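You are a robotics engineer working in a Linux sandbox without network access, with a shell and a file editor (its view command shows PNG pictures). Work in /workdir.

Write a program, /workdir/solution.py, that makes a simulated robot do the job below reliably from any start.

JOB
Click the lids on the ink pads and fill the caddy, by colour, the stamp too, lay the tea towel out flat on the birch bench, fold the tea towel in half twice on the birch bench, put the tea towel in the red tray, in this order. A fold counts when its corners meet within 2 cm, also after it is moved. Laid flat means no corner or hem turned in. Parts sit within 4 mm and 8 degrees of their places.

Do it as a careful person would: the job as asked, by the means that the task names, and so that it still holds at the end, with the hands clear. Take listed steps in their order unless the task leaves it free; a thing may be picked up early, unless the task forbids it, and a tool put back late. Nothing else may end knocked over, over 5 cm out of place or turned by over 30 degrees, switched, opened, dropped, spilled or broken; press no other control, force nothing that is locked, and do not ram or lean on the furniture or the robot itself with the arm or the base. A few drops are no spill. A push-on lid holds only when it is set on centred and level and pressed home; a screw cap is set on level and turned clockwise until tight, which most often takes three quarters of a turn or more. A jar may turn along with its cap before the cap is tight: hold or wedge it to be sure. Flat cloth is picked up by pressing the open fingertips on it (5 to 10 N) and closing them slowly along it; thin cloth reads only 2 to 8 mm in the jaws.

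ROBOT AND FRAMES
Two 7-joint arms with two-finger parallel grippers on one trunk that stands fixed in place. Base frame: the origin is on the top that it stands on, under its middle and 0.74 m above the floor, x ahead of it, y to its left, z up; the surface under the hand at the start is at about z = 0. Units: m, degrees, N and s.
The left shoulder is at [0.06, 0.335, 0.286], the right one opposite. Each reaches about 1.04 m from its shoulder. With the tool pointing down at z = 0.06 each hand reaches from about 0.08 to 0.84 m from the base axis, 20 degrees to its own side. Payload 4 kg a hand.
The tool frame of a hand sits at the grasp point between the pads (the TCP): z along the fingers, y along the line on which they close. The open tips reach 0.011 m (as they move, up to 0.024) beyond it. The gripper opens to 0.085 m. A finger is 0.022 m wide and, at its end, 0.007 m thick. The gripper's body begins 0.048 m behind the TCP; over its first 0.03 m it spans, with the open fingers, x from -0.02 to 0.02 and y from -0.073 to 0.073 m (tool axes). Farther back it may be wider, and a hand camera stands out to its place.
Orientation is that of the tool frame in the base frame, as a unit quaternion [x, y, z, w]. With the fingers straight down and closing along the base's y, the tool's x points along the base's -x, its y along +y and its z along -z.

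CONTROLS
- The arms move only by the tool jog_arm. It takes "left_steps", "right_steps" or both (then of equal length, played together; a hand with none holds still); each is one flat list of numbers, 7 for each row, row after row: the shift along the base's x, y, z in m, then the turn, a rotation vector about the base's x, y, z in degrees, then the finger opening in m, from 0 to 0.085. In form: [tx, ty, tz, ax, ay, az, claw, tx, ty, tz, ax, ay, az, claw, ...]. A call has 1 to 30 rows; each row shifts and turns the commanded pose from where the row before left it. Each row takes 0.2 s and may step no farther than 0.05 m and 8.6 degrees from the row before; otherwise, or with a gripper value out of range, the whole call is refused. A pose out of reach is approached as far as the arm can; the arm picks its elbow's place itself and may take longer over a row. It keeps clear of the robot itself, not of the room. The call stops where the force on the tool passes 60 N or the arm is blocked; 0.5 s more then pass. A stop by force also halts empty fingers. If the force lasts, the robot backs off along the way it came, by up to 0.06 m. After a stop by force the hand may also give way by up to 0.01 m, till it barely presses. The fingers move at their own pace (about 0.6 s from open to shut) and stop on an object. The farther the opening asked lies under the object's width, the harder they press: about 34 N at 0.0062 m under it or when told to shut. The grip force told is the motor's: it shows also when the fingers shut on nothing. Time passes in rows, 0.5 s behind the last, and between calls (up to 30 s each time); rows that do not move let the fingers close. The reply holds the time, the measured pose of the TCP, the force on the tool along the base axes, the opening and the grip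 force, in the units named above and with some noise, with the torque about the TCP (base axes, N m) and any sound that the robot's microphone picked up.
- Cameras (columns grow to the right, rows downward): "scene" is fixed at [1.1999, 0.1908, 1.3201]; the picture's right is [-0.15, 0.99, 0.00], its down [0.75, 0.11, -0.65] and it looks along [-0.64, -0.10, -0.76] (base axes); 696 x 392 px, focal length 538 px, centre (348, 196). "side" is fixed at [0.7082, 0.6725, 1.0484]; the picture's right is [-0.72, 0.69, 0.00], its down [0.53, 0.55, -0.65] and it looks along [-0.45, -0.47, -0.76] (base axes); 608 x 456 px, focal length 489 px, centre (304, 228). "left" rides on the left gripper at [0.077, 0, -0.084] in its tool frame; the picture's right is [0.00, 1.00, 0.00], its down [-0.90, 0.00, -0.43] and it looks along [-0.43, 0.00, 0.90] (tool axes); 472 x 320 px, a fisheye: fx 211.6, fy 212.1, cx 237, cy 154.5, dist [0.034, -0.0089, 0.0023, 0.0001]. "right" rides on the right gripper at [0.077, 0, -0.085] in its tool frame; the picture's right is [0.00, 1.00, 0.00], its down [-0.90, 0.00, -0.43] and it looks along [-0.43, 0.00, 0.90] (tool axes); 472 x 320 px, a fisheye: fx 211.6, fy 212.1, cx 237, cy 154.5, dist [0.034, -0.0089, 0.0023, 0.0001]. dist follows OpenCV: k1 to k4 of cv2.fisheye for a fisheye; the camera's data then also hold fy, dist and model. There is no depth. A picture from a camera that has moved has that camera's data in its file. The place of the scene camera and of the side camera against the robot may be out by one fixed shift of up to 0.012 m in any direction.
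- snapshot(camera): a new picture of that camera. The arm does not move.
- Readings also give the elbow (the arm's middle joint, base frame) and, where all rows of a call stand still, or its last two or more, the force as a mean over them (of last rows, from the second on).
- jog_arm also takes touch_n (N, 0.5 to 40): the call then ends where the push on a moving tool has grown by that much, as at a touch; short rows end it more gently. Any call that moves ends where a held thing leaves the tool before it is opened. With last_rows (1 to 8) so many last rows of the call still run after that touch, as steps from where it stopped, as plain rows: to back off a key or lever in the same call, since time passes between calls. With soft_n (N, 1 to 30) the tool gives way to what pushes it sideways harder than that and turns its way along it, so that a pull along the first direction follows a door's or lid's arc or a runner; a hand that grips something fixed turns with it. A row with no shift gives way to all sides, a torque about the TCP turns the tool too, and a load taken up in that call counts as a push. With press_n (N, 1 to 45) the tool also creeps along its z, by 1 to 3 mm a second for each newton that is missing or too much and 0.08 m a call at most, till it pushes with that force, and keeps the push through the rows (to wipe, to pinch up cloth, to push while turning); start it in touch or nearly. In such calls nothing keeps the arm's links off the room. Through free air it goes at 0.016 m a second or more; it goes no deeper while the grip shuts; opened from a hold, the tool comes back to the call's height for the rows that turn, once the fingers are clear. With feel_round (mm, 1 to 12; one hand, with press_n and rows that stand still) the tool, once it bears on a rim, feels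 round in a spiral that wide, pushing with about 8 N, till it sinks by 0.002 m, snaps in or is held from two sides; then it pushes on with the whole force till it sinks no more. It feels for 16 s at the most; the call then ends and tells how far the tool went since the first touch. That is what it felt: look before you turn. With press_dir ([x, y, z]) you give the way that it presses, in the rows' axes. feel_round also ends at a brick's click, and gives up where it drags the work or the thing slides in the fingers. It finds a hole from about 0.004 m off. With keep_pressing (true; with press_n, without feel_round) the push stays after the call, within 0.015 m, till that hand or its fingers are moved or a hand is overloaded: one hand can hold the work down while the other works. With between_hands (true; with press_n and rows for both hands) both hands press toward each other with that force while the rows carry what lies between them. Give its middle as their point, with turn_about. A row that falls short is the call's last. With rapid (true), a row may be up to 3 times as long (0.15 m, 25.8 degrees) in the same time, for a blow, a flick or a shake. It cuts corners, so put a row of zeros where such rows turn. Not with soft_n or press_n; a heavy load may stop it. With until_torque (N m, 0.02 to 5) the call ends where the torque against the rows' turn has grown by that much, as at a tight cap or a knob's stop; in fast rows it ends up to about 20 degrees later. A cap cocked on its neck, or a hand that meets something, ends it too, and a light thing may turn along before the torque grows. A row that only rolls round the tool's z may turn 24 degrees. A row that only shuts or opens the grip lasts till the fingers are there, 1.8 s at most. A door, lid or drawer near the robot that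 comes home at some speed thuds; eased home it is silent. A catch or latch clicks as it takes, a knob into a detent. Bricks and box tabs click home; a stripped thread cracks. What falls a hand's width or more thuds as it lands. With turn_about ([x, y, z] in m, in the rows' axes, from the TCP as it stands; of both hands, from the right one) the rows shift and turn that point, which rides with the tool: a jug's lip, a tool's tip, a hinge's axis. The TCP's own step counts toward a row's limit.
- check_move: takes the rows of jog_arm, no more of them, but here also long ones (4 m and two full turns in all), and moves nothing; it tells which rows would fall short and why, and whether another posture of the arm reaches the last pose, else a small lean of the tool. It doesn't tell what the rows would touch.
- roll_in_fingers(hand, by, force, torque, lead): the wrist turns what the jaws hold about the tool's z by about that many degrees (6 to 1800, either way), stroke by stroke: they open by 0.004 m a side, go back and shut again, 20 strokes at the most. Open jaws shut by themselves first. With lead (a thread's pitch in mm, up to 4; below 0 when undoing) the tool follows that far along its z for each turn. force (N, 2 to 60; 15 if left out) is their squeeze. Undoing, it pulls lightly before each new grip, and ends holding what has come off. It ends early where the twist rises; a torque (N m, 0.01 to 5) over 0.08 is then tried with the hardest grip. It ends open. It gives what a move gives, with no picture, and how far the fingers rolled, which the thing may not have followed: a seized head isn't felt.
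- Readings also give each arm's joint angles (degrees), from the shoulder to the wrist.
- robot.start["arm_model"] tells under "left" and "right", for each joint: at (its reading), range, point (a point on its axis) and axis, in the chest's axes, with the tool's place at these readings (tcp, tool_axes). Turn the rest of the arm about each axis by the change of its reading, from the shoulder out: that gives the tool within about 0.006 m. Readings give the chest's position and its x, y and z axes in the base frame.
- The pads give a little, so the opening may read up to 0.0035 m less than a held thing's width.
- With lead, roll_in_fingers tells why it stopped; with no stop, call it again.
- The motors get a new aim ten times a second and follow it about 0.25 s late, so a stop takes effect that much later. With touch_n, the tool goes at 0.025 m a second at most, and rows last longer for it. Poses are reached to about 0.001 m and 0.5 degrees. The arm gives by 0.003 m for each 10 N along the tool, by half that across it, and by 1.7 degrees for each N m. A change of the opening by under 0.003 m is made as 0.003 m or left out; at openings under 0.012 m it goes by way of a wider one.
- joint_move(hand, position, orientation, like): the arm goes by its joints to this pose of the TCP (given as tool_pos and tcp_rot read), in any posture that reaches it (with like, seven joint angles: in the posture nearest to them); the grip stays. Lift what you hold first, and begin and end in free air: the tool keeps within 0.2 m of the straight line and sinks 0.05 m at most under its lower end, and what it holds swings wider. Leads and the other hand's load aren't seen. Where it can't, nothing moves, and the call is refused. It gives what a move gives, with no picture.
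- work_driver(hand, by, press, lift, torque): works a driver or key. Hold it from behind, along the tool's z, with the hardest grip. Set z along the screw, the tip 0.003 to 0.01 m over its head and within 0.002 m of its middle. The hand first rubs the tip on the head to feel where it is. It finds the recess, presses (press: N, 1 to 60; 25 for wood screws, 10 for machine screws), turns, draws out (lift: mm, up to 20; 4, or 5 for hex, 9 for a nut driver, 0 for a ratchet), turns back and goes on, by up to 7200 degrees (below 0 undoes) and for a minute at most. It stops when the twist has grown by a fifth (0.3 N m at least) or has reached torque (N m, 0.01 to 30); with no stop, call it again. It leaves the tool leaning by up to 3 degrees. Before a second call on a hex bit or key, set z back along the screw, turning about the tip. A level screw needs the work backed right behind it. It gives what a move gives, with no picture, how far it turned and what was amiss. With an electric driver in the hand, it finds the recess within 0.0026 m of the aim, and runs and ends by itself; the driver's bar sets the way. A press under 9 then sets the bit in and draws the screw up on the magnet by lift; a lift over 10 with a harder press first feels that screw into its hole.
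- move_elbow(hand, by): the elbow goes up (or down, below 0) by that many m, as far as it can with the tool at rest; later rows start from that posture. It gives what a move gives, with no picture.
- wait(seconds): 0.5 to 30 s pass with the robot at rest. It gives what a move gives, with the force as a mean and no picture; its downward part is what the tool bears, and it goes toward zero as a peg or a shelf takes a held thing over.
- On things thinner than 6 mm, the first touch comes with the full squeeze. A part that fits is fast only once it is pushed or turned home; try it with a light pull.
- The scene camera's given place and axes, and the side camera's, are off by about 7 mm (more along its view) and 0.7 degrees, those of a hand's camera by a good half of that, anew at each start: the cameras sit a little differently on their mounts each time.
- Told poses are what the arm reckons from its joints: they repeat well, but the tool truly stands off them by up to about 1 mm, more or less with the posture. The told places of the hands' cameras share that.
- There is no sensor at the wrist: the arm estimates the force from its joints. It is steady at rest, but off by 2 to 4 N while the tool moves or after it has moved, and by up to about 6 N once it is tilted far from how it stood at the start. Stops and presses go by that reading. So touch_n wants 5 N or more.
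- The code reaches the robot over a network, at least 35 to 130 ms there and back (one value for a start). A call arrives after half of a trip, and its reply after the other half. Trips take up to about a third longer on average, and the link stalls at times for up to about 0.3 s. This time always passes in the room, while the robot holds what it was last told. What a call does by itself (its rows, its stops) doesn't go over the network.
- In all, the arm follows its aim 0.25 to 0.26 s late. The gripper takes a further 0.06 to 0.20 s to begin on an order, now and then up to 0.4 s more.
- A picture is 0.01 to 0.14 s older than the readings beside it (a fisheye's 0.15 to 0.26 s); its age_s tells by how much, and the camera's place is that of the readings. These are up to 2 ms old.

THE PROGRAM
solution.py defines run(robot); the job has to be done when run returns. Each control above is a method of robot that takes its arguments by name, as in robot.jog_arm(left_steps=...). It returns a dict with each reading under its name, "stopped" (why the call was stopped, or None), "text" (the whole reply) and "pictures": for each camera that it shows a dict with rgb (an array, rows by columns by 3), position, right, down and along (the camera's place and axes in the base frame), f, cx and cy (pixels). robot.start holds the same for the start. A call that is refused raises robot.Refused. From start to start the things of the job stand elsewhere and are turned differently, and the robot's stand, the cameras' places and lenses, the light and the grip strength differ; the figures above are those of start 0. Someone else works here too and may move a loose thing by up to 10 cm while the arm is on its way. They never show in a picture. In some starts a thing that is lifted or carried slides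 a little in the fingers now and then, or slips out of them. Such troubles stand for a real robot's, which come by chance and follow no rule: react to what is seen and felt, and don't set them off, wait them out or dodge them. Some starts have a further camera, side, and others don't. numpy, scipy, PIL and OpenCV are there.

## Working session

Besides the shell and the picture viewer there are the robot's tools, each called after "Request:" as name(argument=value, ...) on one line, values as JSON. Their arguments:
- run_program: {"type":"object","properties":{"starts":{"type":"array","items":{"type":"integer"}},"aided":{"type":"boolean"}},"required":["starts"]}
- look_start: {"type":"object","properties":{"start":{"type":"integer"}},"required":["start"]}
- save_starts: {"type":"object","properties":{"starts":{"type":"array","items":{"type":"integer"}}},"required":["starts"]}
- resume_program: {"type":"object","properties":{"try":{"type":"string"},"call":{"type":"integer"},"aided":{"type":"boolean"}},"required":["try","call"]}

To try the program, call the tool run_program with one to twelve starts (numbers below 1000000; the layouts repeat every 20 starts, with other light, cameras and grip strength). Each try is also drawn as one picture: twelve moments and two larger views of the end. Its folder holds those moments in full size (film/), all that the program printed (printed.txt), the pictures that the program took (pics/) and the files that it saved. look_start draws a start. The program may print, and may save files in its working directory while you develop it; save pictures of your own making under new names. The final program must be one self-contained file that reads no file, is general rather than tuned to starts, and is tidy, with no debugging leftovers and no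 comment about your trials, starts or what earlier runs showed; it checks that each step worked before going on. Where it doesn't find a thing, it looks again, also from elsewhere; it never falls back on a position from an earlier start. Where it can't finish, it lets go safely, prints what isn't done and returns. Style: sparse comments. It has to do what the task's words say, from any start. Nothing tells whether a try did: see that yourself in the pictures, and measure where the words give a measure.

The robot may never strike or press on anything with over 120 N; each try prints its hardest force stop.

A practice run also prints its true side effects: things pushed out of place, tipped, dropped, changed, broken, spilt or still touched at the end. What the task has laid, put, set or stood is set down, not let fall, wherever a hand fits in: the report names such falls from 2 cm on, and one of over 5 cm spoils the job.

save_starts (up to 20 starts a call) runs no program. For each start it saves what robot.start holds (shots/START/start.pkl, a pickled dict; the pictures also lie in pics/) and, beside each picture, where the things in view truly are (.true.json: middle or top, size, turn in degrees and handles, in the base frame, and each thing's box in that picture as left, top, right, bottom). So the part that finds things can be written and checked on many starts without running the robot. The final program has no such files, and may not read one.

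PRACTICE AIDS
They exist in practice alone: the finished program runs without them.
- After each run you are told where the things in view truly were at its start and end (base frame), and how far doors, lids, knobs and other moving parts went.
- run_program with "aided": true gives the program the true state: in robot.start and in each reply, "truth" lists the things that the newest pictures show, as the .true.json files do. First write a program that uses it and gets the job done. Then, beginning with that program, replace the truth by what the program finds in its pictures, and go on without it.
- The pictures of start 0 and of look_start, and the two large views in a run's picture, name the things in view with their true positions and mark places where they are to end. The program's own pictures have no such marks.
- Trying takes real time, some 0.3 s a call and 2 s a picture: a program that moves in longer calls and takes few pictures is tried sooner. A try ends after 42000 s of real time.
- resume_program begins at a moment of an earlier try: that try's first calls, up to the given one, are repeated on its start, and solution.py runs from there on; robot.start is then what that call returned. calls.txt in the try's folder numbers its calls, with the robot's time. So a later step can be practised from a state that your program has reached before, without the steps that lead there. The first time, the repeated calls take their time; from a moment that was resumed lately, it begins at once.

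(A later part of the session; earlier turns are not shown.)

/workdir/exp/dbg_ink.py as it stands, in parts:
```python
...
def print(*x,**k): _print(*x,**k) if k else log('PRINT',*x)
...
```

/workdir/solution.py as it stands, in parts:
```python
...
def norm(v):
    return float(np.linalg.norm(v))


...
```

Request:
run_program(starts=[130,131,132,133,134,135,136,137,138,139])

```text
start 130: the program ran to its end; ended at 1107 s after 549 calls; force stops 0; side effects: none; picture: runs/075_start130/film.png
truly, at the start (base frame, m): round ink pad middle [0.352, -0.387, 0.02], turned 90.0 degrees; round ink pad middle [0.419, -0.282, 0.02], turned -56.0 degrees; round ink pad middle [0.484, -0.315, 0.02], turned 90.0 degrees; round ink pad middle [0.352, -0.243, 0.02], turned 90.0 degrees; star stamp middle [0.427, -0.348, 0.031], turned 144.0 degrees; ink pad lid middle [0.528, -0.218, 0.012], turned -78.0 degrees; ink pad lid middle [0.424, -0.428, 0.014], turned 73.0 degrees; ink pad lid middle [0.352, -0.315, 0.014], turned -90.0 degrees; ink pad lid middle [0.535, -0.376, 0.012], turned 47.0 degrees; tea towel middle [0.267, 0.042, 0.019], its own corners [[0.363, 0.098, 0.001], [0.285, 0.042, 0.001], [0.182, 0.103, 0.001], [0.269, -0.029, 0.001]], 22% lying open; birch bench top [0.165, 0.03, 0.0], turned 90.0 degrees; towel tray top [0.327, 0.335, 0.004], turned 66.0 degrees; ink board middle [0.36, -0.315, 0.003], turned 90.0 degrees; red tray middle [0.327, 0.335, 0.018], turned 66.0 degrees; ink caddy middle [0.258, -0.315, 0.013], turned 90.0 degrees
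truly, at the end (base frame, m): round ink pad middle [0.286, -0.349, 0.026], turned 100.0 degrees; round ink pad middle [0.286, -0.283, 0.026], turned -47.0 degrees; round ink pad middle [0.231, -0.382, 0.026], turned 90.0 degrees; round ink pad middle [0.231, -0.249, 0.026], turned 90.0 degrees; star stamp middle [0.23, -0.316, 0.037], turned 144.0 degrees; ink pad lid middle [0.286, -0.349, 0.04], turned -97.0 degrees; ink pad lid middle [0.286, -0.283, 0.04], turned 143.0 degrees; ink pad lid middle [0.231, -0.382, 0.04], turned -91.0 degrees; ink pad lid middle [0.231, -0.249, 0.04], turned 53.0 degrees; tea towel middle [0.33, 0.337, 0.008], its own corners [[0.458, 0.365, 0.009], [0.458, 0.371, 0.005], [0.456, 0.369, 0.011], [0.456, 0.366, 0.011]], 27% lying open; birch bench top [0.165, 0.03, 0.0], turned 90.0 degrees; towel tray top [0.327, 0.335, 0.004], turned 66.0 degrees; red tray middle [0.327, 0.335, 0.018], turned 66.0 degrees; yellow t-shirt middle [0.209, -0.57, 0.032], its own corners (two of the hem, then the upper outer ends) [[0.205, -0.491, 0.001], [0.213, -0.563, 0.001], [0.111, -0.619, 0.001], [0.286, -0.515, 0.001]], the middle of its top edge [0.187, -0.654, 0.005], 20% lying open; ink board middle [0.36, -0.315, 0.003], turned 90.0 degrees; ink caddy middle [0.258, -0.315, 0.013], turned 90.0 degrees
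Starting on the tea towel again: the hands do not hold a short hem.
The caddy is filled and the tea towel lies folded in the tray.

start 131: the program ran to its end; ended at 1230 s after 594 calls; force stops 0; side effects: none; picture: runs/075_start131/film.png
truly, at the start (base frame, m): round ink pad middle [0.345, -0.393, 0.02], turned -172.0 degrees; round ink pad middle [0.408, -0.196, 0.018], turned -162.0 degrees; round ink pad middle [0.484, -0.315, 0.02], turned 90.0 degrees; round ink pad middle [0.357, -0.264, 0.02], turned 3.0 degrees; star stamp middle [0.418, -0.315, 0.031], turned 90.0 degrees; ink pad lid middle [0.505, -0.206, 0.014], turned 121.0 degrees; ink pad lid middle [0.418, -0.387, 0.014], turned -90.0 degrees; ink pad lid middle [0.352, -0.315, 0.014], turned -90.0 degrees; ink pad lid middle [0.482, -0.43, 0.013], turned 125.0 degrees; tea towel middle [0.352, 0.021, 0.022], its own corners [[0.455, 0.097, 0.001], [0.362, 0.045, 0.001], [0.251, 0.071, 0.001], [0.42, -0.04, 0.001]], 20% lying open; birch bench top [0.165, 0.03, 0.0], turned 90.0 degrees; towel tray top [0.352, 0.378, 0.004], turned 84.0 degrees; ink board middle [0.36, -0.315, 0.003], turned 90.0 degrees; red tray middle [0.352, 0.378, 0.018], turned 84.0 degrees; ink caddy middle [0.258, -0.315, 0.013], turned 90.0 degrees
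truly, at the end (base frame, m): round ink pad middle [0.286, -0.348, 0.026], turned -162.0 degrees; round ink pad middle [0.286, -0.282, 0.026], turned -70.0 degrees; round ink pad middle [0.231, -0.382, 0.026], turned 90.0 degrees; round ink pad middle [0.231, -0.249, 0.026], turned 2.0 degrees; star stamp middle [0.231, -0.315, 0.037], turned 90.0 degrees; ink pad lid middle [0.286, -0.348, 0.04], turned -165.0 degrees; ink pad lid middle [0.286, -0.282, 0.04], turned -61.0 degrees; ink pad lid middle [0.231, -0.382, 0.04], turned -60.0 degrees; ink pad lid middle [0.231, -0.249, 0.04], turned -99.0 degrees; tea towel middle [0.354, 0.383, 0.008], its own corners [[0.464, 0.448, 0.018], [0.457, 0.455, 0.013], [0.467, 0.452, 0.005], [0.467, 0.451, 0.009]], 26% lying open; birch bench top [0.165, 0.03, 0.0], turned 90.0 degrees; towel tray top [0.352, 0.378, 0.004], turned 84.0 degrees; red tray middle [0.352, 0.378, 0.018], turned 84.0 degrees; yellow t-shirt middle [0.209, -0.57, 0.032], its own corners (two of the hem, then the upper outer ends) [[0.205, -0.491, 0.001], [0.213, -0.563, 0.001], [0.111, -0.619, 0.001], [0.286, -0.515, 0.001]], the middle of its top edge [0.187, -0.654, 0.005], 20% lying open; ink board middle [0.36, -0.315, 0.003], turned 90.0 degrees; ink caddy middle [0.258, -0.315, 0.013], turned 90.0 degrees
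Starting on the tea towel again: two opposite corners of the tea towel were not found.
Trying again: the tea towel's lowest tip does not show.
Trying again: the tea towel's lowest tip does not show.
The caddy is filled and the tea towel lies folded in the tray.

start 132: the program ran to its end; ended at 717 s after 385 calls; force stops 0; side effects: none; picture: runs/075_start132/film.png
truly, at the start (base frame, m): round ink pad middle [0.352, -0.387, 0.02], turned 90.0 degrees; round ink pad middle [0.403, -0.241, 0.02], turned 96.0 degrees; round ink pad middle [0.521, -0.326, 0.02], turned -156.0 degrees; round ink pad middle [0.352, -0.243, 0.02], turned 90.0 degrees; star stamp middle [0.447, -0.333, 0.031], turned 91.0 degrees; ink pad lid middle [0.484, -0.243, 0.014], turned -90.0 degrees; ink pad lid middle [0.412, -0.417, 0.014], turned -79.0 degrees; ink pad lid middle [0.359, -0.328, 0.014], turned -46.0 degrees; ink pad lid middle [0.48, -0.4, 0.014], turned 13.0 degrees; tea towel middle [0.301, 0.02, 0.022], its own corners [[0.414, 0.067, 0.001], [0.311, 0.024, 0.001], [0.245, 0.073, 0.001], [0.33, -0.067, 0.001]], 21% lying open; birch bench top [0.165, 0.03, 0.0], turned 90.0 degrees; towel tray top [0.4, 0.393, 0.004], turned 93.0 degrees; red tray middle [0.4, 0.393, 0.018], turned 93.0 degrees; ink board middle [0.36, -0.315, 0.003], turned 90.0 degrees; ink caddy middle [0.258, -0.315, 0.013], turned 90.0 degrees
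truly, at the end (base frame, m): round ink pad middle [0.286, -0.348, 0.026], turned 101.0 degrees; round ink pad middle [0.286, -0.282, 0.026], turned 108.0 degrees; round ink pad middle [0.231, -0.38, 0.026], turned 106.0 degrees; round ink pad middle [0.23, -0.248, 0.026], turned 79.0 degrees; star stamp middle [0.231, -0.315, 0.037], turned 75.0 degrees; ink pad lid middle [0.286, -0.348, 0.04], turned -69.0 degrees; ink pad lid middle [0.286, -0.282, 0.04], turned -67.0 degrees; ink pad lid middle [0.231, -0.38, 0.04], turned -177.0 degrees; ink pad lid middle [0.23, -0.248, 0.04], turned 11.0 degrees; tea towel middle [0.394, 0.399, 0.008], its own corners [[0.498, 0.475, 0.007], [0.498, 0.48, 0.006], [0.498, 0.481, 0.013], [0.499, 0.478, 0.009]], 26% lying open; birch bench top [0.165, 0.03, 0.0], turned 90.0 degrees; towel tray top [0.4, 0.393, 0.004], turned 93.0 degrees; red tray middle [0.4, 0.393, 0.018], turned 93.0 degrees; yellow t-shirt middle [0.209, -0.57, 0.032], its own corners (two of the hem, then the upper outer ends) [[0.205, -0.491, 0.001], [0.213, -0.563, 0.001], [0.111, -0.619, 0.001], [0.286, -0.515, 0.001]], the middle of its top edge [0.187, -0.654, 0.005], 20% lying open; ink board middle [0.36, -0.315, 0.003], turned 90.0 degrees; ink caddy middle [0.258, -0.315, 0.013], turned 90.0 degrees
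The caddy is filled and the tea towel lies folded in the tray.

start 133: the program ran to its end; ended at 875 s after 461 calls; force stops 0; side effects: none; picture: runs/075_start133/film.png
truly, at the start (base frame, m): round ink pad middle [0.352, -0.387, 0.02], turned 90.0 degrees; round ink pad middle [0.428, -0.198, 0.019], turned 81.0 degrees; round ink pad middle [0.484, -0.315, 0.02], turned 90.0 degrees; round ink pad middle [0.363, -0.241, 0.02], turned -8.0 degrees; star stamp middle [0.423, -0.302, 0.031], turned 20.0 degrees; ink pad lid middle [0.529, -0.241, 0.013], turned 167.0 degrees; ink pad lid middle [0.418, -0.387, 0.014], turned -90.0 degrees; ink pad lid middle [0.352, -0.315, 0.014], turned -90.0 degrees; ink pad lid middle [0.535, -0.378, 0.012], turned -13.0 degrees; tea towel middle [0.334, 0.049, 0.021], its own corners [[0.457, 0.114, 0.001], [0.36, 0.046, 0.001], [0.216, 0.114, 0.002], [0.254, 0.074, 0.031]], 18% lying open; birch bench top [0.165, 0.03, 0.0], turned 90.0 degrees; towel tray top [0.382, 0.357, 0.004], turned 96.0 degrees; red tray middle [0.382, 0.357, 0.018], turned 96.0 degrees; ink board middle [0.36, -0.315, 0.003], turned 90.0 degrees; ink caddy middle [0.258, -0.315, 0.013], turned 90.0 degrees
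truly, at the end (base frame, m): round ink pad middle [0.285, -0.349, 0.026], turned 99.0 degrees; round ink pad middle [0.285, -0.282, 0.026], turned 148.0 degrees; round ink pad middle [0.231, -0.38, 0.026], turned 80.0 degrees; round ink pad middle [0.23, -0.248, 0.026], turned -8.0 degrees; star stamp middle [0.231, -0.316, 0.037], turned 22.0 degrees; ink pad lid middle [0.285, -0.349, 0.04], turned 152.0 degrees; ink pad lid middle [0.285, -0.282, 0.04], turned -91.0 degrees; ink pad lid middle [0.231, -0.38, 0.04], turned -117.0 degrees; ink pad lid middle [0.23, -0.248, 0.04], turned -23.0 degrees; tea towel middle [0.38, 0.366, 0.008], its own corners [[0.477, 0.454, 0.009], [0.48, 0.449, 0.009], [0.48, 0.449, 0.011], [0.476, 0.452, 0.011]], 26% lying open; birch bench top [0.165, 0.03, 0.0], turned 90.0 degrees; towel tray top [0.382, 0.357, 0.004], turned 96.0 degrees; red tray middle [0.382, 0.357, 0.018], turned 96.0 degrees; yellow t-shirt middle [0.209, -0.57, 0.032], its own corners (two of the hem, then the upper outer ends) [[0.205, -0.491, 0.001], [0.213, -0.563, 0.001], [0.111, -0.619, 0.001], [0.286, -0.515, 0.001]], the middle of its top edge [0.187, -0.654, 0.005], 20% lying open; ink board middle [0.36, -0.315, 0.003], turned 90.0 degrees; ink caddy middle [0.258, -0.315, 0.013], turned 90.0 degrees
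The caddy is filled and the tea towel lies folded in the tray.

start 134: the program ran to its end; ended at 818 s after 413 calls; force stops 0; side effects: none; picture: runs/075_start134/film.png
truly, at the start (base frame, m): round ink pad middle [0.352, -0.387, 0.02], turned 90.0 degrees; round ink pad middle [0.418, -0.243, 0.02], turned 90.0 degrees; round ink pad middle [0.484, -0.315, 0.02], turned 90.0 degrees; round ink pad middle [0.352, -0.243, 0.02], turned 90.0 degrees; star stamp middle [0.418, -0.315, 0.031], turned 90.0 degrees; ink pad lid middle [0.484, -0.243, 0.014], turned -90.0 degrees; ink pad lid middle [0.406, -0.414, 0.014], turned 178.0 degrees; ink pad lid middle [0.352, -0.315, 0.014], turned -90.0 degrees; ink pad lid middle [0.5, -0.411, 0.014], turned 91.0 degrees; tea towel middle [0.343, 0.018, 0.02], its own corners [[0.46, 0.051, 0.001], [0.362, 0.044, 0.001], [0.266, 0.07, 0.001], [0.379, -0.059, 0.001]], 19% lying open; birch bench top [0.165, 0.03, 0.0], turned 90.0 degrees; towel tray top [0.328, 0.369, 0.004], turned 76.0 degrees; ink board middle [0.36, -0.315, 0.003], turned 90.0 degrees; red tray middle [0.328, 0.369, 0.018], turned 76.0 degrees; ink caddy middle [0.258, -0.315, 0.013], turned 90.0 degrees
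truly, at the end (base frame, m): round ink pad middle [0.287, -0.348, 0.026], turned 99.0 degrees; round ink pad middle [0.287, -0.282, 0.026], turned 100.0 degrees; round ink pad middle [0.231, -0.381, 0.026], turned 80.0 degrees; round ink pad middle [0.231, -0.249, 0.026], turned 80.0 degrees; star stamp middle [0.232, -0.315, 0.037], turned 90.0 degrees; ink pad lid middle [0.287, -0.348, 0.04], turned -81.0 degrees; ink pad lid middle [0.287, -0.282, 0.04], turned -171.0 degrees; ink pad lid middle [0.231, -0.381, 0.04], turned -111.0 degrees; ink pad lid middle [0.231, -0.249, 0.04], turned 89.0 degrees; tea towel middle [0.324, 0.379, 0.008], its own corners [[0.444, 0.425, 0.007], [0.445, 0.43, 0.005], [0.444, 0.431, 0.014], [0.445, 0.428, 0.008]], 26% lying open; birch bench top [0.165, 0.03, 0.0], turned 90.0 degrees; towel tray top [0.328, 0.369, 0.004], turned 76.0 degrees; red tray middle [0.328, 0.369, 0.018], turned 76.0 degrees; yellow t-shirt middle [0.209, -0.57, 0.032], its own corners (two of the hem, then the upper outer ends) [[0.205, -0.491, 0.001], [0.213, -0.563, 0.001], [0.111, -0.619, 0.001], [0.286, -0.515, 0.001]], the middle of its top edge [0.187, -0.654, 0.005], 20% lying open; ink board middle [0.36, -0.315, 0.003], turned 90.0 degrees; ink caddy middle [0.259, -0.315, 0.013], turned 90.0 degrees
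The caddy is filled and the tea towel lies folded in the tray.

start 135: the program ran to its end; ended at 1592 s after 760 calls; force stops 0; side effects: none; picture: runs/075_start135/film.png
truly, at the start (base frame, m): round ink pad middle [0.353, -0.373, 0.02], turned 64.0 degrees; round ink pad middle [0.418, -0.243, 0.02], turned 90.0 degrees; round ink pad middle [0.495, -0.302, 0.02], turned -62.0 degrees; round ink pad middle [0.352, -0.213, 0.02], turned 147.0 degrees; star stamp middle [0.418, -0.315, 0.031], turned 90.0 degrees; ink pad lid middle [0.484, -0.243, 0.014], turned -90.0 degrees; ink pad lid middle [0.418, -0.387, 0.014], turned -90.0 degrees; ink pad lid middle [0.352, -0.315, 0.014], turned -90.0 degrees; ink pad lid middle [0.484, -0.387, 0.014], turned -90.0 degrees; tea towel middle [0.309, 0.11, 0.02], its own corners [[0.449, 0.163, 0.001], [0.331, 0.117, 0.001], [0.223, 0.192, 0.001], [0.212, 0.045, 0.016]], 18% lying open; birch bench top [0.165, 0.03, 0.0], turned 90.0 degrees; towel tray top [0.351, 0.345, 0.004], turned 118.0 degrees; ink board middle [0.36, -0.315, 0.003], turned 90.0 degrees; red tray middle [0.351, 0.345, 0.018], turned 118.0 degrees; ink caddy middle [0.258, -0.315, 0.013], turned 90.0 degrees
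truly, at the end (base frame, m): round ink pad middle [0.287, -0.347, 0.026], turned 75.0 degrees; round ink pad middle [0.287, -0.282, 0.026], turned 105.0 degrees; round ink pad middle [0.232, -0.38, 0.026], turned -55.0 degrees; round ink pad middle [0.232, -0.248, 0.026], turned -153.0 degrees; star stamp middle [0.232, -0.314, 0.037], turned 90.0 degrees; ink pad lid middle [0.287, -0.347, 0.04], turned -70.0 degrees; ink pad lid middle [0.287, -0.282, 0.04], turned -81.0 degrees; ink pad lid middle [0.232, -0.38, 0.04], turned -70.0 degrees; ink pad lid middle [0.232, -0.248, 0.04], turned -90.0 degrees; tea towel middle [0.341, 0.356, 0.008], its own corners [[0.414, 0.464, 0.013], [0.412, 0.463, 0.019], [0.408, 0.469, 0.005], [0.409, 0.467, 0.007]], 27% lying open; birch bench top [0.165, 0.03, 0.0], turned 90.0 degrees; towel tray top [0.351, 0.345, 0.004], turned 118.0 degrees; red tray middle [0.351, 0.345, 0.018], turned 118.0 degrees; yellow t-shirt middle [0.209, -0.57, 0.032], its own corners (two of the hem, then the upper outer ends) [[0.205, -0.491, 0.001], [0.213, -0.563, 0.001], [0.111, -0.619, 0.001], [0.286, -0.515, 0.001]], the middle of its top edge [0.187, -0.654, 0.005], 20% lying open; ink board middle [0.36, -0.315, 0.003], turned 90.0 degrees; ink caddy middle [0.259, -0.315, 0.013], turned 90.0 degrees
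Starting on the tea towel again: not all layers of the tea towel are in the fingers.
Starting on the tea towel again: the top corner of the tea towel stands up.
Trying again: the tea towel's lowest tip does not show.
Trying again: the tea towel's lowest tip does not show.
The caddy is filled and the tea towel lies folded in the tray.

start 136: the program ran to its end; ended at 829 s after 413 calls; force stops 0; side effects: none; picture: runs/075_start136/film.png
truly, at the start (base frame, m): round ink pad middle [0.352, -0.387, 0.02], turned 90.0 degrees; round ink pad middle [0.418, -0.243, 0.02], turned 90.0 degrees; round ink pad middle [0.484, -0.315, 0.02], turned 90.0 degrees; round ink pad middle [0.352, -0.243, 0.02], turned 90.0 degrees; star stamp middle [0.418, -0.315, 0.031], turned 90.0 degrees; ink pad lid middle [0.484, -0.243, 0.014], turned -90.0 degrees; ink pad lid middle [0.443, -0.397, 0.014], turned 179.0 degrees; ink pad lid middle [0.352, -0.315, 0.014], turned -90.0 degrees; ink pad lid middle [0.53, -0.415, 0.012], turned -56.0 degrees; tea towel middle [0.27, 0.081, 0.019], its own corners [[0.368, 0.147, 0.001], [0.29, 0.077, 0.001], [0.165, 0.142, 0.001], [0.289, -0.014, 0.001]], 21% lying open; birch bench top [0.165, 0.03, 0.0], turned 90.0 degrees; towel tray top [0.361, 0.333, 0.004], turned 96.0 degrees; ink board middle [0.36, -0.315, 0.003], turned 90.0 degrees; red tray middle [0.361, 0.333, 0.018], turned 96.0 degrees; ink caddy middle [0.258, -0.315, 0.013], turned 90.0 degrees
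truly, at the end (base frame, m): round ink pad middle [0.286, -0.348, 0.026], turned 100.0 degrees; round ink pad middle [0.286, -0.282, 0.026], turned 120.0 degrees; round ink pad middle [0.231, -0.381, 0.026], turned 80.0 degrees; round ink pad middle [0.232, -0.249, 0.026], turned 79.0 degrees; star stamp middle [0.232, -0.316, 0.037], turned 90.0 degrees; ink pad lid middle [0.286, -0.348, 0.04], turned -80.0 degrees; ink pad lid middle [0.286, -0.282, 0.04], turned -150.0 degrees; ink pad lid middle [0.231, -0.381, 0.04], turned -110.0 degrees; ink pad lid middle [0.232, -0.249, 0.04], turned -74.0 degrees; tea towel middle [0.356, 0.341, 0.008], its own corners [[0.458, 0.426, 0.008], [0.454, 0.428, 0.012], [0.456, 0.425, 0.005], [0.459, 0.42, 0.006]], 26% lying open; birch bench top [0.165, 0.03, 0.0], turned 90.0 degrees; towel tray top [0.361, 0.333, 0.004], turned 96.0 degrees; red tray middle [0.361, 0.333, 0.018], turned 96.0 degrees; yellow t-shirt middle [0.209, -0.57, 0.032], its own corners (two of the hem, then the upper outer ends) [[0.205, -0.491, 0.001], [0.213, -0.563, 0.001], [0.111, -0.619, 0.001], [0.286, -0.515, 0.001]], the middle of its top edge [0.187, -0.654, 0.005], 20% lying open; ink board middle [0.36, -0.315, 0.003], turned 90.0 degrees; ink caddy middle [0.258, -0.315, 0.013], turned 90.0 degrees
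Trying again: the fingers did not get round the orange lid.
The caddy is filled and the tea towel lies folded in the tray.

start 137: the program ran to its end; ended at 643 s after 353 calls; force stops 0; side effects: none; picture: runs/075_start137/film.png
truly, at the start (base frame, m): round ink pad middle [0.352, -0.387, 0.02], turned 90.0 degrees; round ink pad middle [0.418, -0.243, 0.02], turned 90.0 degrees; round ink pad middle [0.485, -0.33, 0.02], turned 135.0 degrees; round ink pad middle [0.348, -0.225, 0.02], turned -107.0 degrees; star stamp middle [0.417, -0.337, 0.031], turned 180.0 degrees; ink pad lid middle [0.484, -0.243, 0.014], turned -90.0 degrees; ink pad lid middle [0.418, -0.387, 0.014], turned -90.0 degrees; ink pad lid middle [0.352, -0.315, 0.014], turned -90.0 degrees; ink pad lid middle [0.484, -0.387, 0.014], turned -90.0 degrees; tea towel middle [0.333, 0.098, 0.02], its own corners [[0.428, 0.18, 0.001], [0.347, 0.114, 0.001], [0.226, 0.146, 0.001], [0.36, 0.025, 0.001]], 21% lying open; birch bench top [0.165, 0.03, 0.0], turned 90.0 degrees; towel tray top [0.353, 0.325, 0.004], turned 81.0 degrees; ink board middle [0.36, -0.315, 0.003], turned 90.0 degrees; red tray middle [0.353, 0.325, 0.018], turned 81.0 degrees; ink caddy middle [0.258, -0.315, 0.013], turned 90.0 degrees
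truly, at the end (base frame, m): round ink pad middle [0.287, -0.348, 0.026], turned 100.0 degrees; round ink pad middle [0.286, -0.282, 0.026], turned 121.0 degrees; round ink pad middle [0.232, -0.381, 0.026], turned 124.0 degrees; round ink pad middle [0.232, -0.249, 0.026], turned -107.0 degrees; star stamp middle [0.232, -0.316, 0.037], turned -180.0 degrees; ink pad lid middle [0.287, -0.348, 0.04], turned -80.0 degrees; ink pad lid middle [0.286, -0.282, 0.04], turned -33.0 degrees; ink pad lid middle [0.232, -0.381, 0.04], turned -111.0 degrees; ink pad lid middle [0.232, -0.249, 0.04], turned -67.0 degrees; tea towel middle [0.356, 0.336, 0.009], its own corners [[0.465, 0.406, 0.007], [0.462, 0.404, 0.007], [0.471, 0.393, 0.008], [0.469, 0.403, 0.005]], 26% lying open; birch bench top [0.165, 0.03, 0.0], turned 90.0 degrees; towel tray top [0.353, 0.325, 0.004], turned 81.0 degrees; red tray middle [0.353, 0.325, 0.018], turned 81.0 degrees; yellow t-shirt middle [0.209, -0.57, 0.032], its own corners (two of the hem, then the upper outer ends) [[0.205, -0.491, 0.001], [0.213, -0.563, 0.001], [0.111, -0.619, 0.001], [0.286, -0.515, 0.001]], the middle of its top edge [0.187, -0.654, 0.005], 20% lying open; ink board middle [0.36, -0.315, 0.003], turned 90.0 degrees; ink caddy middle [0.258, -0.315, 0.013], turned 90.0 degrees
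The caddy is filled and the tea towel lies folded in the tray.

start 138: the program ran to its end; ended at 1473 s after 721 calls; force stops 0; side effects: none; picture: runs/075_start138/film.png
truly, at the start (base frame, m): round ink pad middle [0.355, -0.436, 0.018], turned -164.0 degrees; round ink pad middle [0.418, -0.243, 0.02], turned 90.0 degrees; round ink pad middle [0.484, -0.315, 0.02], turned 90.0 degrees; round ink pad middle [0.352, -0.243, 0.02], turned 90.0 degrees; star stamp middle [0.418, -0.315, 0.031], turned 90.0 degrees; ink pad lid middle [0.497, -0.235, 0.014], turned -40.0 degrees; ink pad lid middle [0.445, -0.432, 0.012], turned 28.0 degrees; ink pad lid middle [0.349, -0.301, 0.014], turned -97.0 degrees; ink pad lid middle [0.508, -0.396, 0.014], turned -180.0 degrees; tea towel middle [0.323, 0.015, 0.022], its own corners [[0.434, 0.057, 0.001], [0.34, 0.016, 0.001], [0.254, 0.09, 0.001], [0.331, -0.024, 0.002]], 19% lying open; birch bench top [0.165, 0.03, 0.0], turned 90.0 degrees; towel tray top [0.348, 0.373, 0.004], turned 94.0 degrees; ink board middle [0.36, -0.315, 0.003], turned 90.0 degrees; ink caddy middle [0.258, -0.315, 0.013], turned 90.0 degrees; red tray middle [0.348, 0.373, 0.018], turned 94.0 degrees
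truly, at the end (base frame, m): round ink pad middle [0.286, -0.349, 0.026], turned -95.0 degrees; round ink pad middle [0.286, -0.283, 0.026], turned 104.0 degrees; round ink pad middle [0.231, -0.381, 0.026], turned 81.0 degrees; round ink pad middle [0.231, -0.25, 0.026], turned 90.0 degrees; star stamp middle [0.231, -0.315, 0.037], turned 90.0 degrees; ink pad lid middle [0.286, -0.349, 0.04], turned -29.0 degrees; ink pad lid middle [0.286, -0.283, 0.04], turned 50.0 degrees; ink pad lid middle [0.231, -0.381, 0.04], turned -84.0 degrees; ink pad lid middle [0.231, -0.25, 0.04], turned 151.0 degrees; tea towel middle [0.349, 0.382, 0.008], its own corners [[0.457, 0.461, 0.005], [0.455, 0.461, 0.008], [0.456, 0.455, 0.012], [0.443, 0.46, 0.011]], 26% lying open; birch bench top [0.165, 0.03, 0.0], turned 90.0 degrees; towel tray top [0.348, 0.373, 0.004], turned 94.0 degrees; red tray middle [0.348, 0.373, 0.018], turned 94.0 degrees; yellow t-shirt middle [0.209, -0.57, 0.032], its own corners (two of the hem, then the upper outer ends) [[0.205, -0.491, 0.001], [0.213, -0.563, 0.001], [0.111, -0.619, 0.001], [0.286, -0.515, 0.001]], the middle of its top edge [0.187, -0.654, 0.005], 20% lying open; ink board middle [0.36, -0.315, 0.003], turned 90.0 degrees; ink caddy middle [0.258, -0.315, 0.013], turned 90.0 degrees
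Trying again: the blue lid is not where it was.
Starting on the tea towel again: the top corner of the tea towel stands up.
Starting on the tea towel again: a long hem of the tea towel is turned in.
The caddy is filled and the tea towel lies folded in the tray.

start 139: the program ran to its end; ended at 1354 s after 663 calls; force stops 0; side effects: none; picture: runs/075_start139/film.png
truly, at the start (base frame, m): round ink pad middle [0.352, -0.387, 0.02], turned 90.0 degrees; round ink pad middle [0.418, -0.243, 0.02], turned 90.0 degrees; round ink pad middle [0.484, -0.315, 0.02], turned 90.0 degrees; round ink pad middle [0.356, -0.22, 0.02], turned 110.0 degrees; star stamp middle [0.429, -0.3, 0.031], turned 109.0 degrees; ink pad lid middle [0.486, -0.228, 0.014], turned -102.0 degrees; ink pad lid middle [0.427, -0.42, 0.014], turned 17.0 degrees; ink pad lid middle [0.352, -0.315, 0.014], turned -90.0 degrees; ink pad lid middle [0.506, -0.42, 0.014], turned -148.0 degrees; tea towel middle [0.263, 0.081, 0.021], its own corners [[0.4, 0.137, 0.001], [0.287, 0.073, 0.001], [0.179, 0.14, 0.001], [0.286, 0.045, 0.008]], 20% lying open; birch bench top [0.165, 0.03, 0.0], turned 90.0 degrees; towel tray top [0.348, 0.33, 0.004], turned 73.0 degrees; ink board middle [0.36, -0.315, 0.003], turned 90.0 degrees; red tray middle [0.348, 0.33, 0.018], turned 73.0 degrees; ink caddy middle [0.258, -0.315, 0.013], turned 90.0 degrees
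truly, at the end (base frame, m): round ink pad middle [0.287, -0.347, 0.026], turned 100.0 degrees; round ink pad middle [0.287, -0.281, 0.026], turned 22.0 degrees; round ink pad middle [0.232, -0.38, 0.026], turned 86.0 degrees; round ink pad middle [0.232, -0.248, 0.026], turned 110.0 degrees; star stamp middle [0.232, -0.314, 0.037], turned 118.0 degrees; ink pad lid middle [0.287, -0.347, 0.04], turned -92.0 degrees; ink pad lid middle [0.287, -0.281, 0.04], turned -2.0 degrees; ink pad lid middle [0.232, -0.38, 0.04], turned -110.0 degrees; ink pad lid middle [0.232, -0.248, 0.04], turned -89.0 degrees; tea towel middle [0.35, 0.342, 0.009], its own corners [[0.47, 0.391, 0.019], [0.456, 0.388, 0.007], [0.471, 0.38, 0.01], [0.472, 0.388, 0.009]], 26% lying open; birch bench top [0.165, 0.03, 0.0], turned 90.0 degrees; towel tray top [0.348, 0.33, 0.004], turned 73.0 degrees; red tray middle [0.348, 0.33, 0.018], turned 73.0 degrees; yellow t-shirt middle [0.209, -0.57, 0.032], its own corners (two of the hem, then the upper outer ends) [[0.205, -0.491, 0.001], [0.213, -0.563, 0.001], [0.111, -0.619, 0.001], [0.286, -0.515, 0.001]], the middle of its top edge [0.187, -0.654, 0.005], 20% lying open; ink board middle [0.36, -0.315, 0.003], turned 90.0 degrees; ink caddy middle [0.259, -0.315, 0.013], turned 90.0 degrees
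Trying again: the blue capped slipped out of the fingers.
Starting on the tea towel again: the tea towel is not in the fingers.
The caddy is filled and the tea towel lies folded in the tray.
```

```bash
cd /workdir && python - <<'E'
import numpy as np, itertools
C={130:[[0.458,0.365,0.009],[0.458,0.371,0.005],[0.456,0.369,0.011],[0.456,0.366,0.011]],
131:[[0.464,0.448,0.018],[0.457,0.455,0.013],[0.467,0.452,0.005],[0.467,0.451,0.009]],
132:[[0.498,0.475,0.007],[0.498,0.48,0.006],[0.498,0.481,0.013],[0.499,0.478,0.009]],
133:[[0.477,0.454,0.009],[0.48,0.449,0.009],[0.48,0.449,0.011],[0.476,0.452,0.011]],
134:[[0.444,0.425,0.007],[0.445,0.43,0.005],[0.444,0.431,0.014],[0.445,0.428,0.008]],
135:[[0.414,0.464,0.013],[0.412,0.463,0.019],[0.408,0.469,0.005],[0.409,0.467,0.007]],
136:[[0.458,0.426,0.008],[0.454,0.428,0.012],[0.456,0.425,0.005],[0.459,0.42,0.006]],
137:[[0.465,0.406,0.007],[0.462,0.404,0.007],[0.471,0.393,0.008],[0.469,0.403,0.005]],
138:[[0.457,0.461,0.005],[0.455,0.461,0.008],[0.456,0.455,0.012],[0.443,0.46,0.011]],
139:[[0.47,0.391,0.019],[0.456,0.388,0.007],[0.471,0.38,0.01],[0.472,0.388,0.009]]}
for k,c in C.items():
    c=np.array(c); print(k, round(1000*max(np.linalg.norm(a-b) for a,b in itertools.combinations(c,2)),1))
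E
grep -n "capped" solution.py | head -40; cat runs/075_start139/printed.txt
```

```text
130 8.1
131 13.9
132 8.5
133 6.2
134 9.2
135 15.7
136 11.2
137 14.4
138 15.3
139 18.7
337:    "capped": [(18, 0), (18.3, 33.6), (16, 34.5), (9, 35.2), (2, 36)],
483:        if self.kind == "capped" and self.toward is None:
485:        if self.kind == "capped":
620:    part = Part("stamp" if colour == "plain" else "capped", colour, well.foot - UP * WELL_DEPTH)
646:    kind, box = "stamp" if colour == "plain" else "capped", Box(np.array([w.xy for w in wells]))
683:    if fallen and kind == "capped":
695:def find_parts(views, wood, board, wells=None, upset=(), capped=(), known=()):
706:        for kind in ["stamp"] if colour == "plain" else ["pad", "lid", "capped"] + ["well"] * (wells is None):
713:            part.score -= 0.2 * (part.colour in capped and part.kind != "capped")
844:GRIPS = {"lid": (0.037, 0.0025), "pad": (0.036, 0.007), "capped": (0.037, 0.013), "stamp": (0.025, 0.025)}
979:        return not kinds if colour in self.filled else kinds in (["lid", "pad"], ["capped"], ["stamp"])
1263:        lids += [(self.try_lid, self.the("capped", w.colour)) for w in ready if w.colour not in self.clicked]
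1264:        loose = [(self.stow, self.the("stamp" if w.colour == "plain" else "capped", w.colour), w) for w in ready]
Trying again: the blue capped slipped out of the fingers.
Starting on the tea towel again: the tea towel is not in the fingers.
The caddy is filled and the tea towel lies folded in the tray.
```

View /workdir/runs/075_start139/film.png

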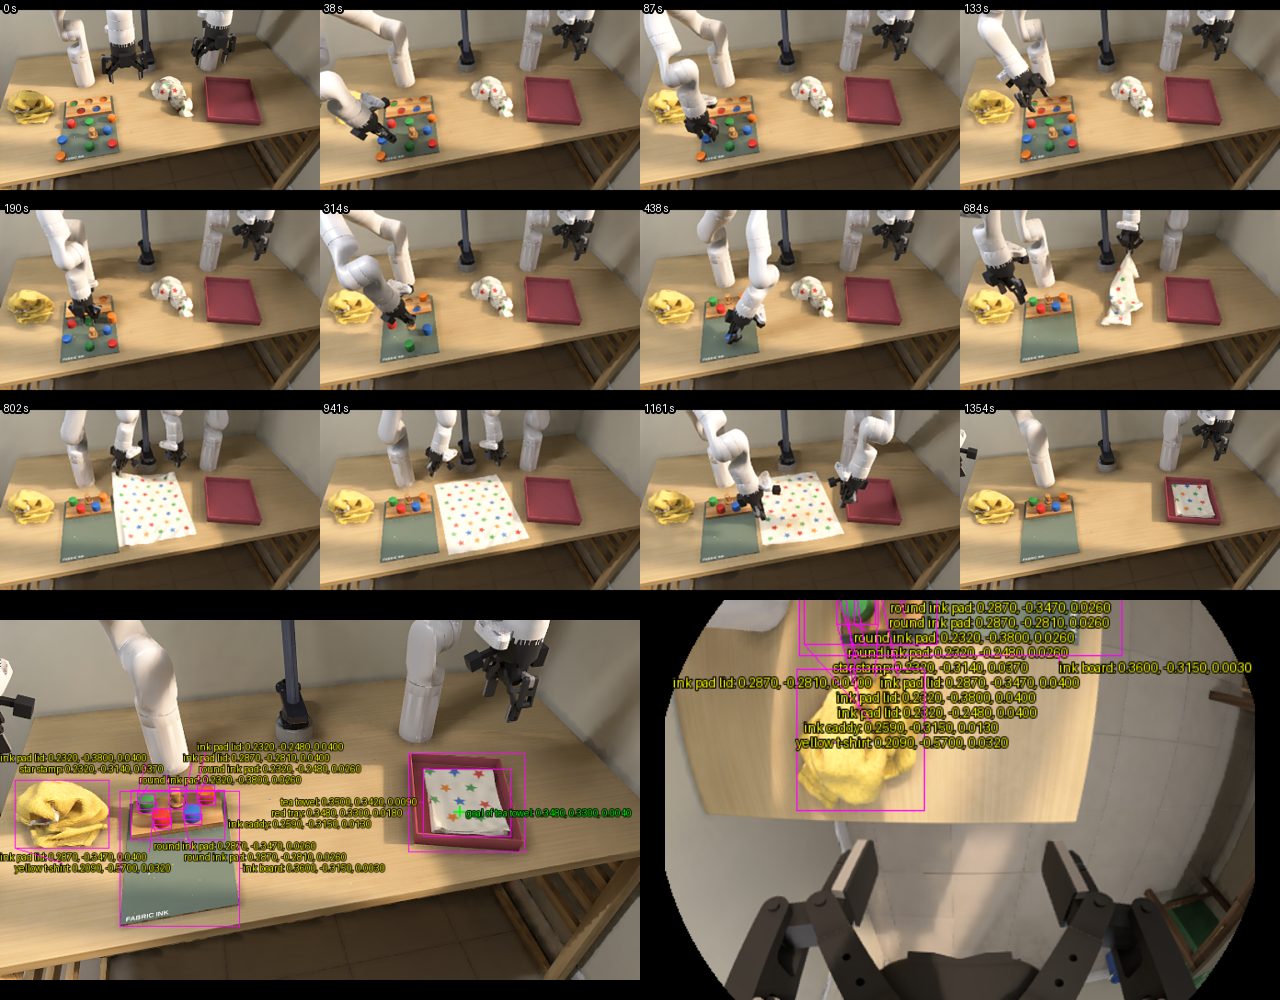

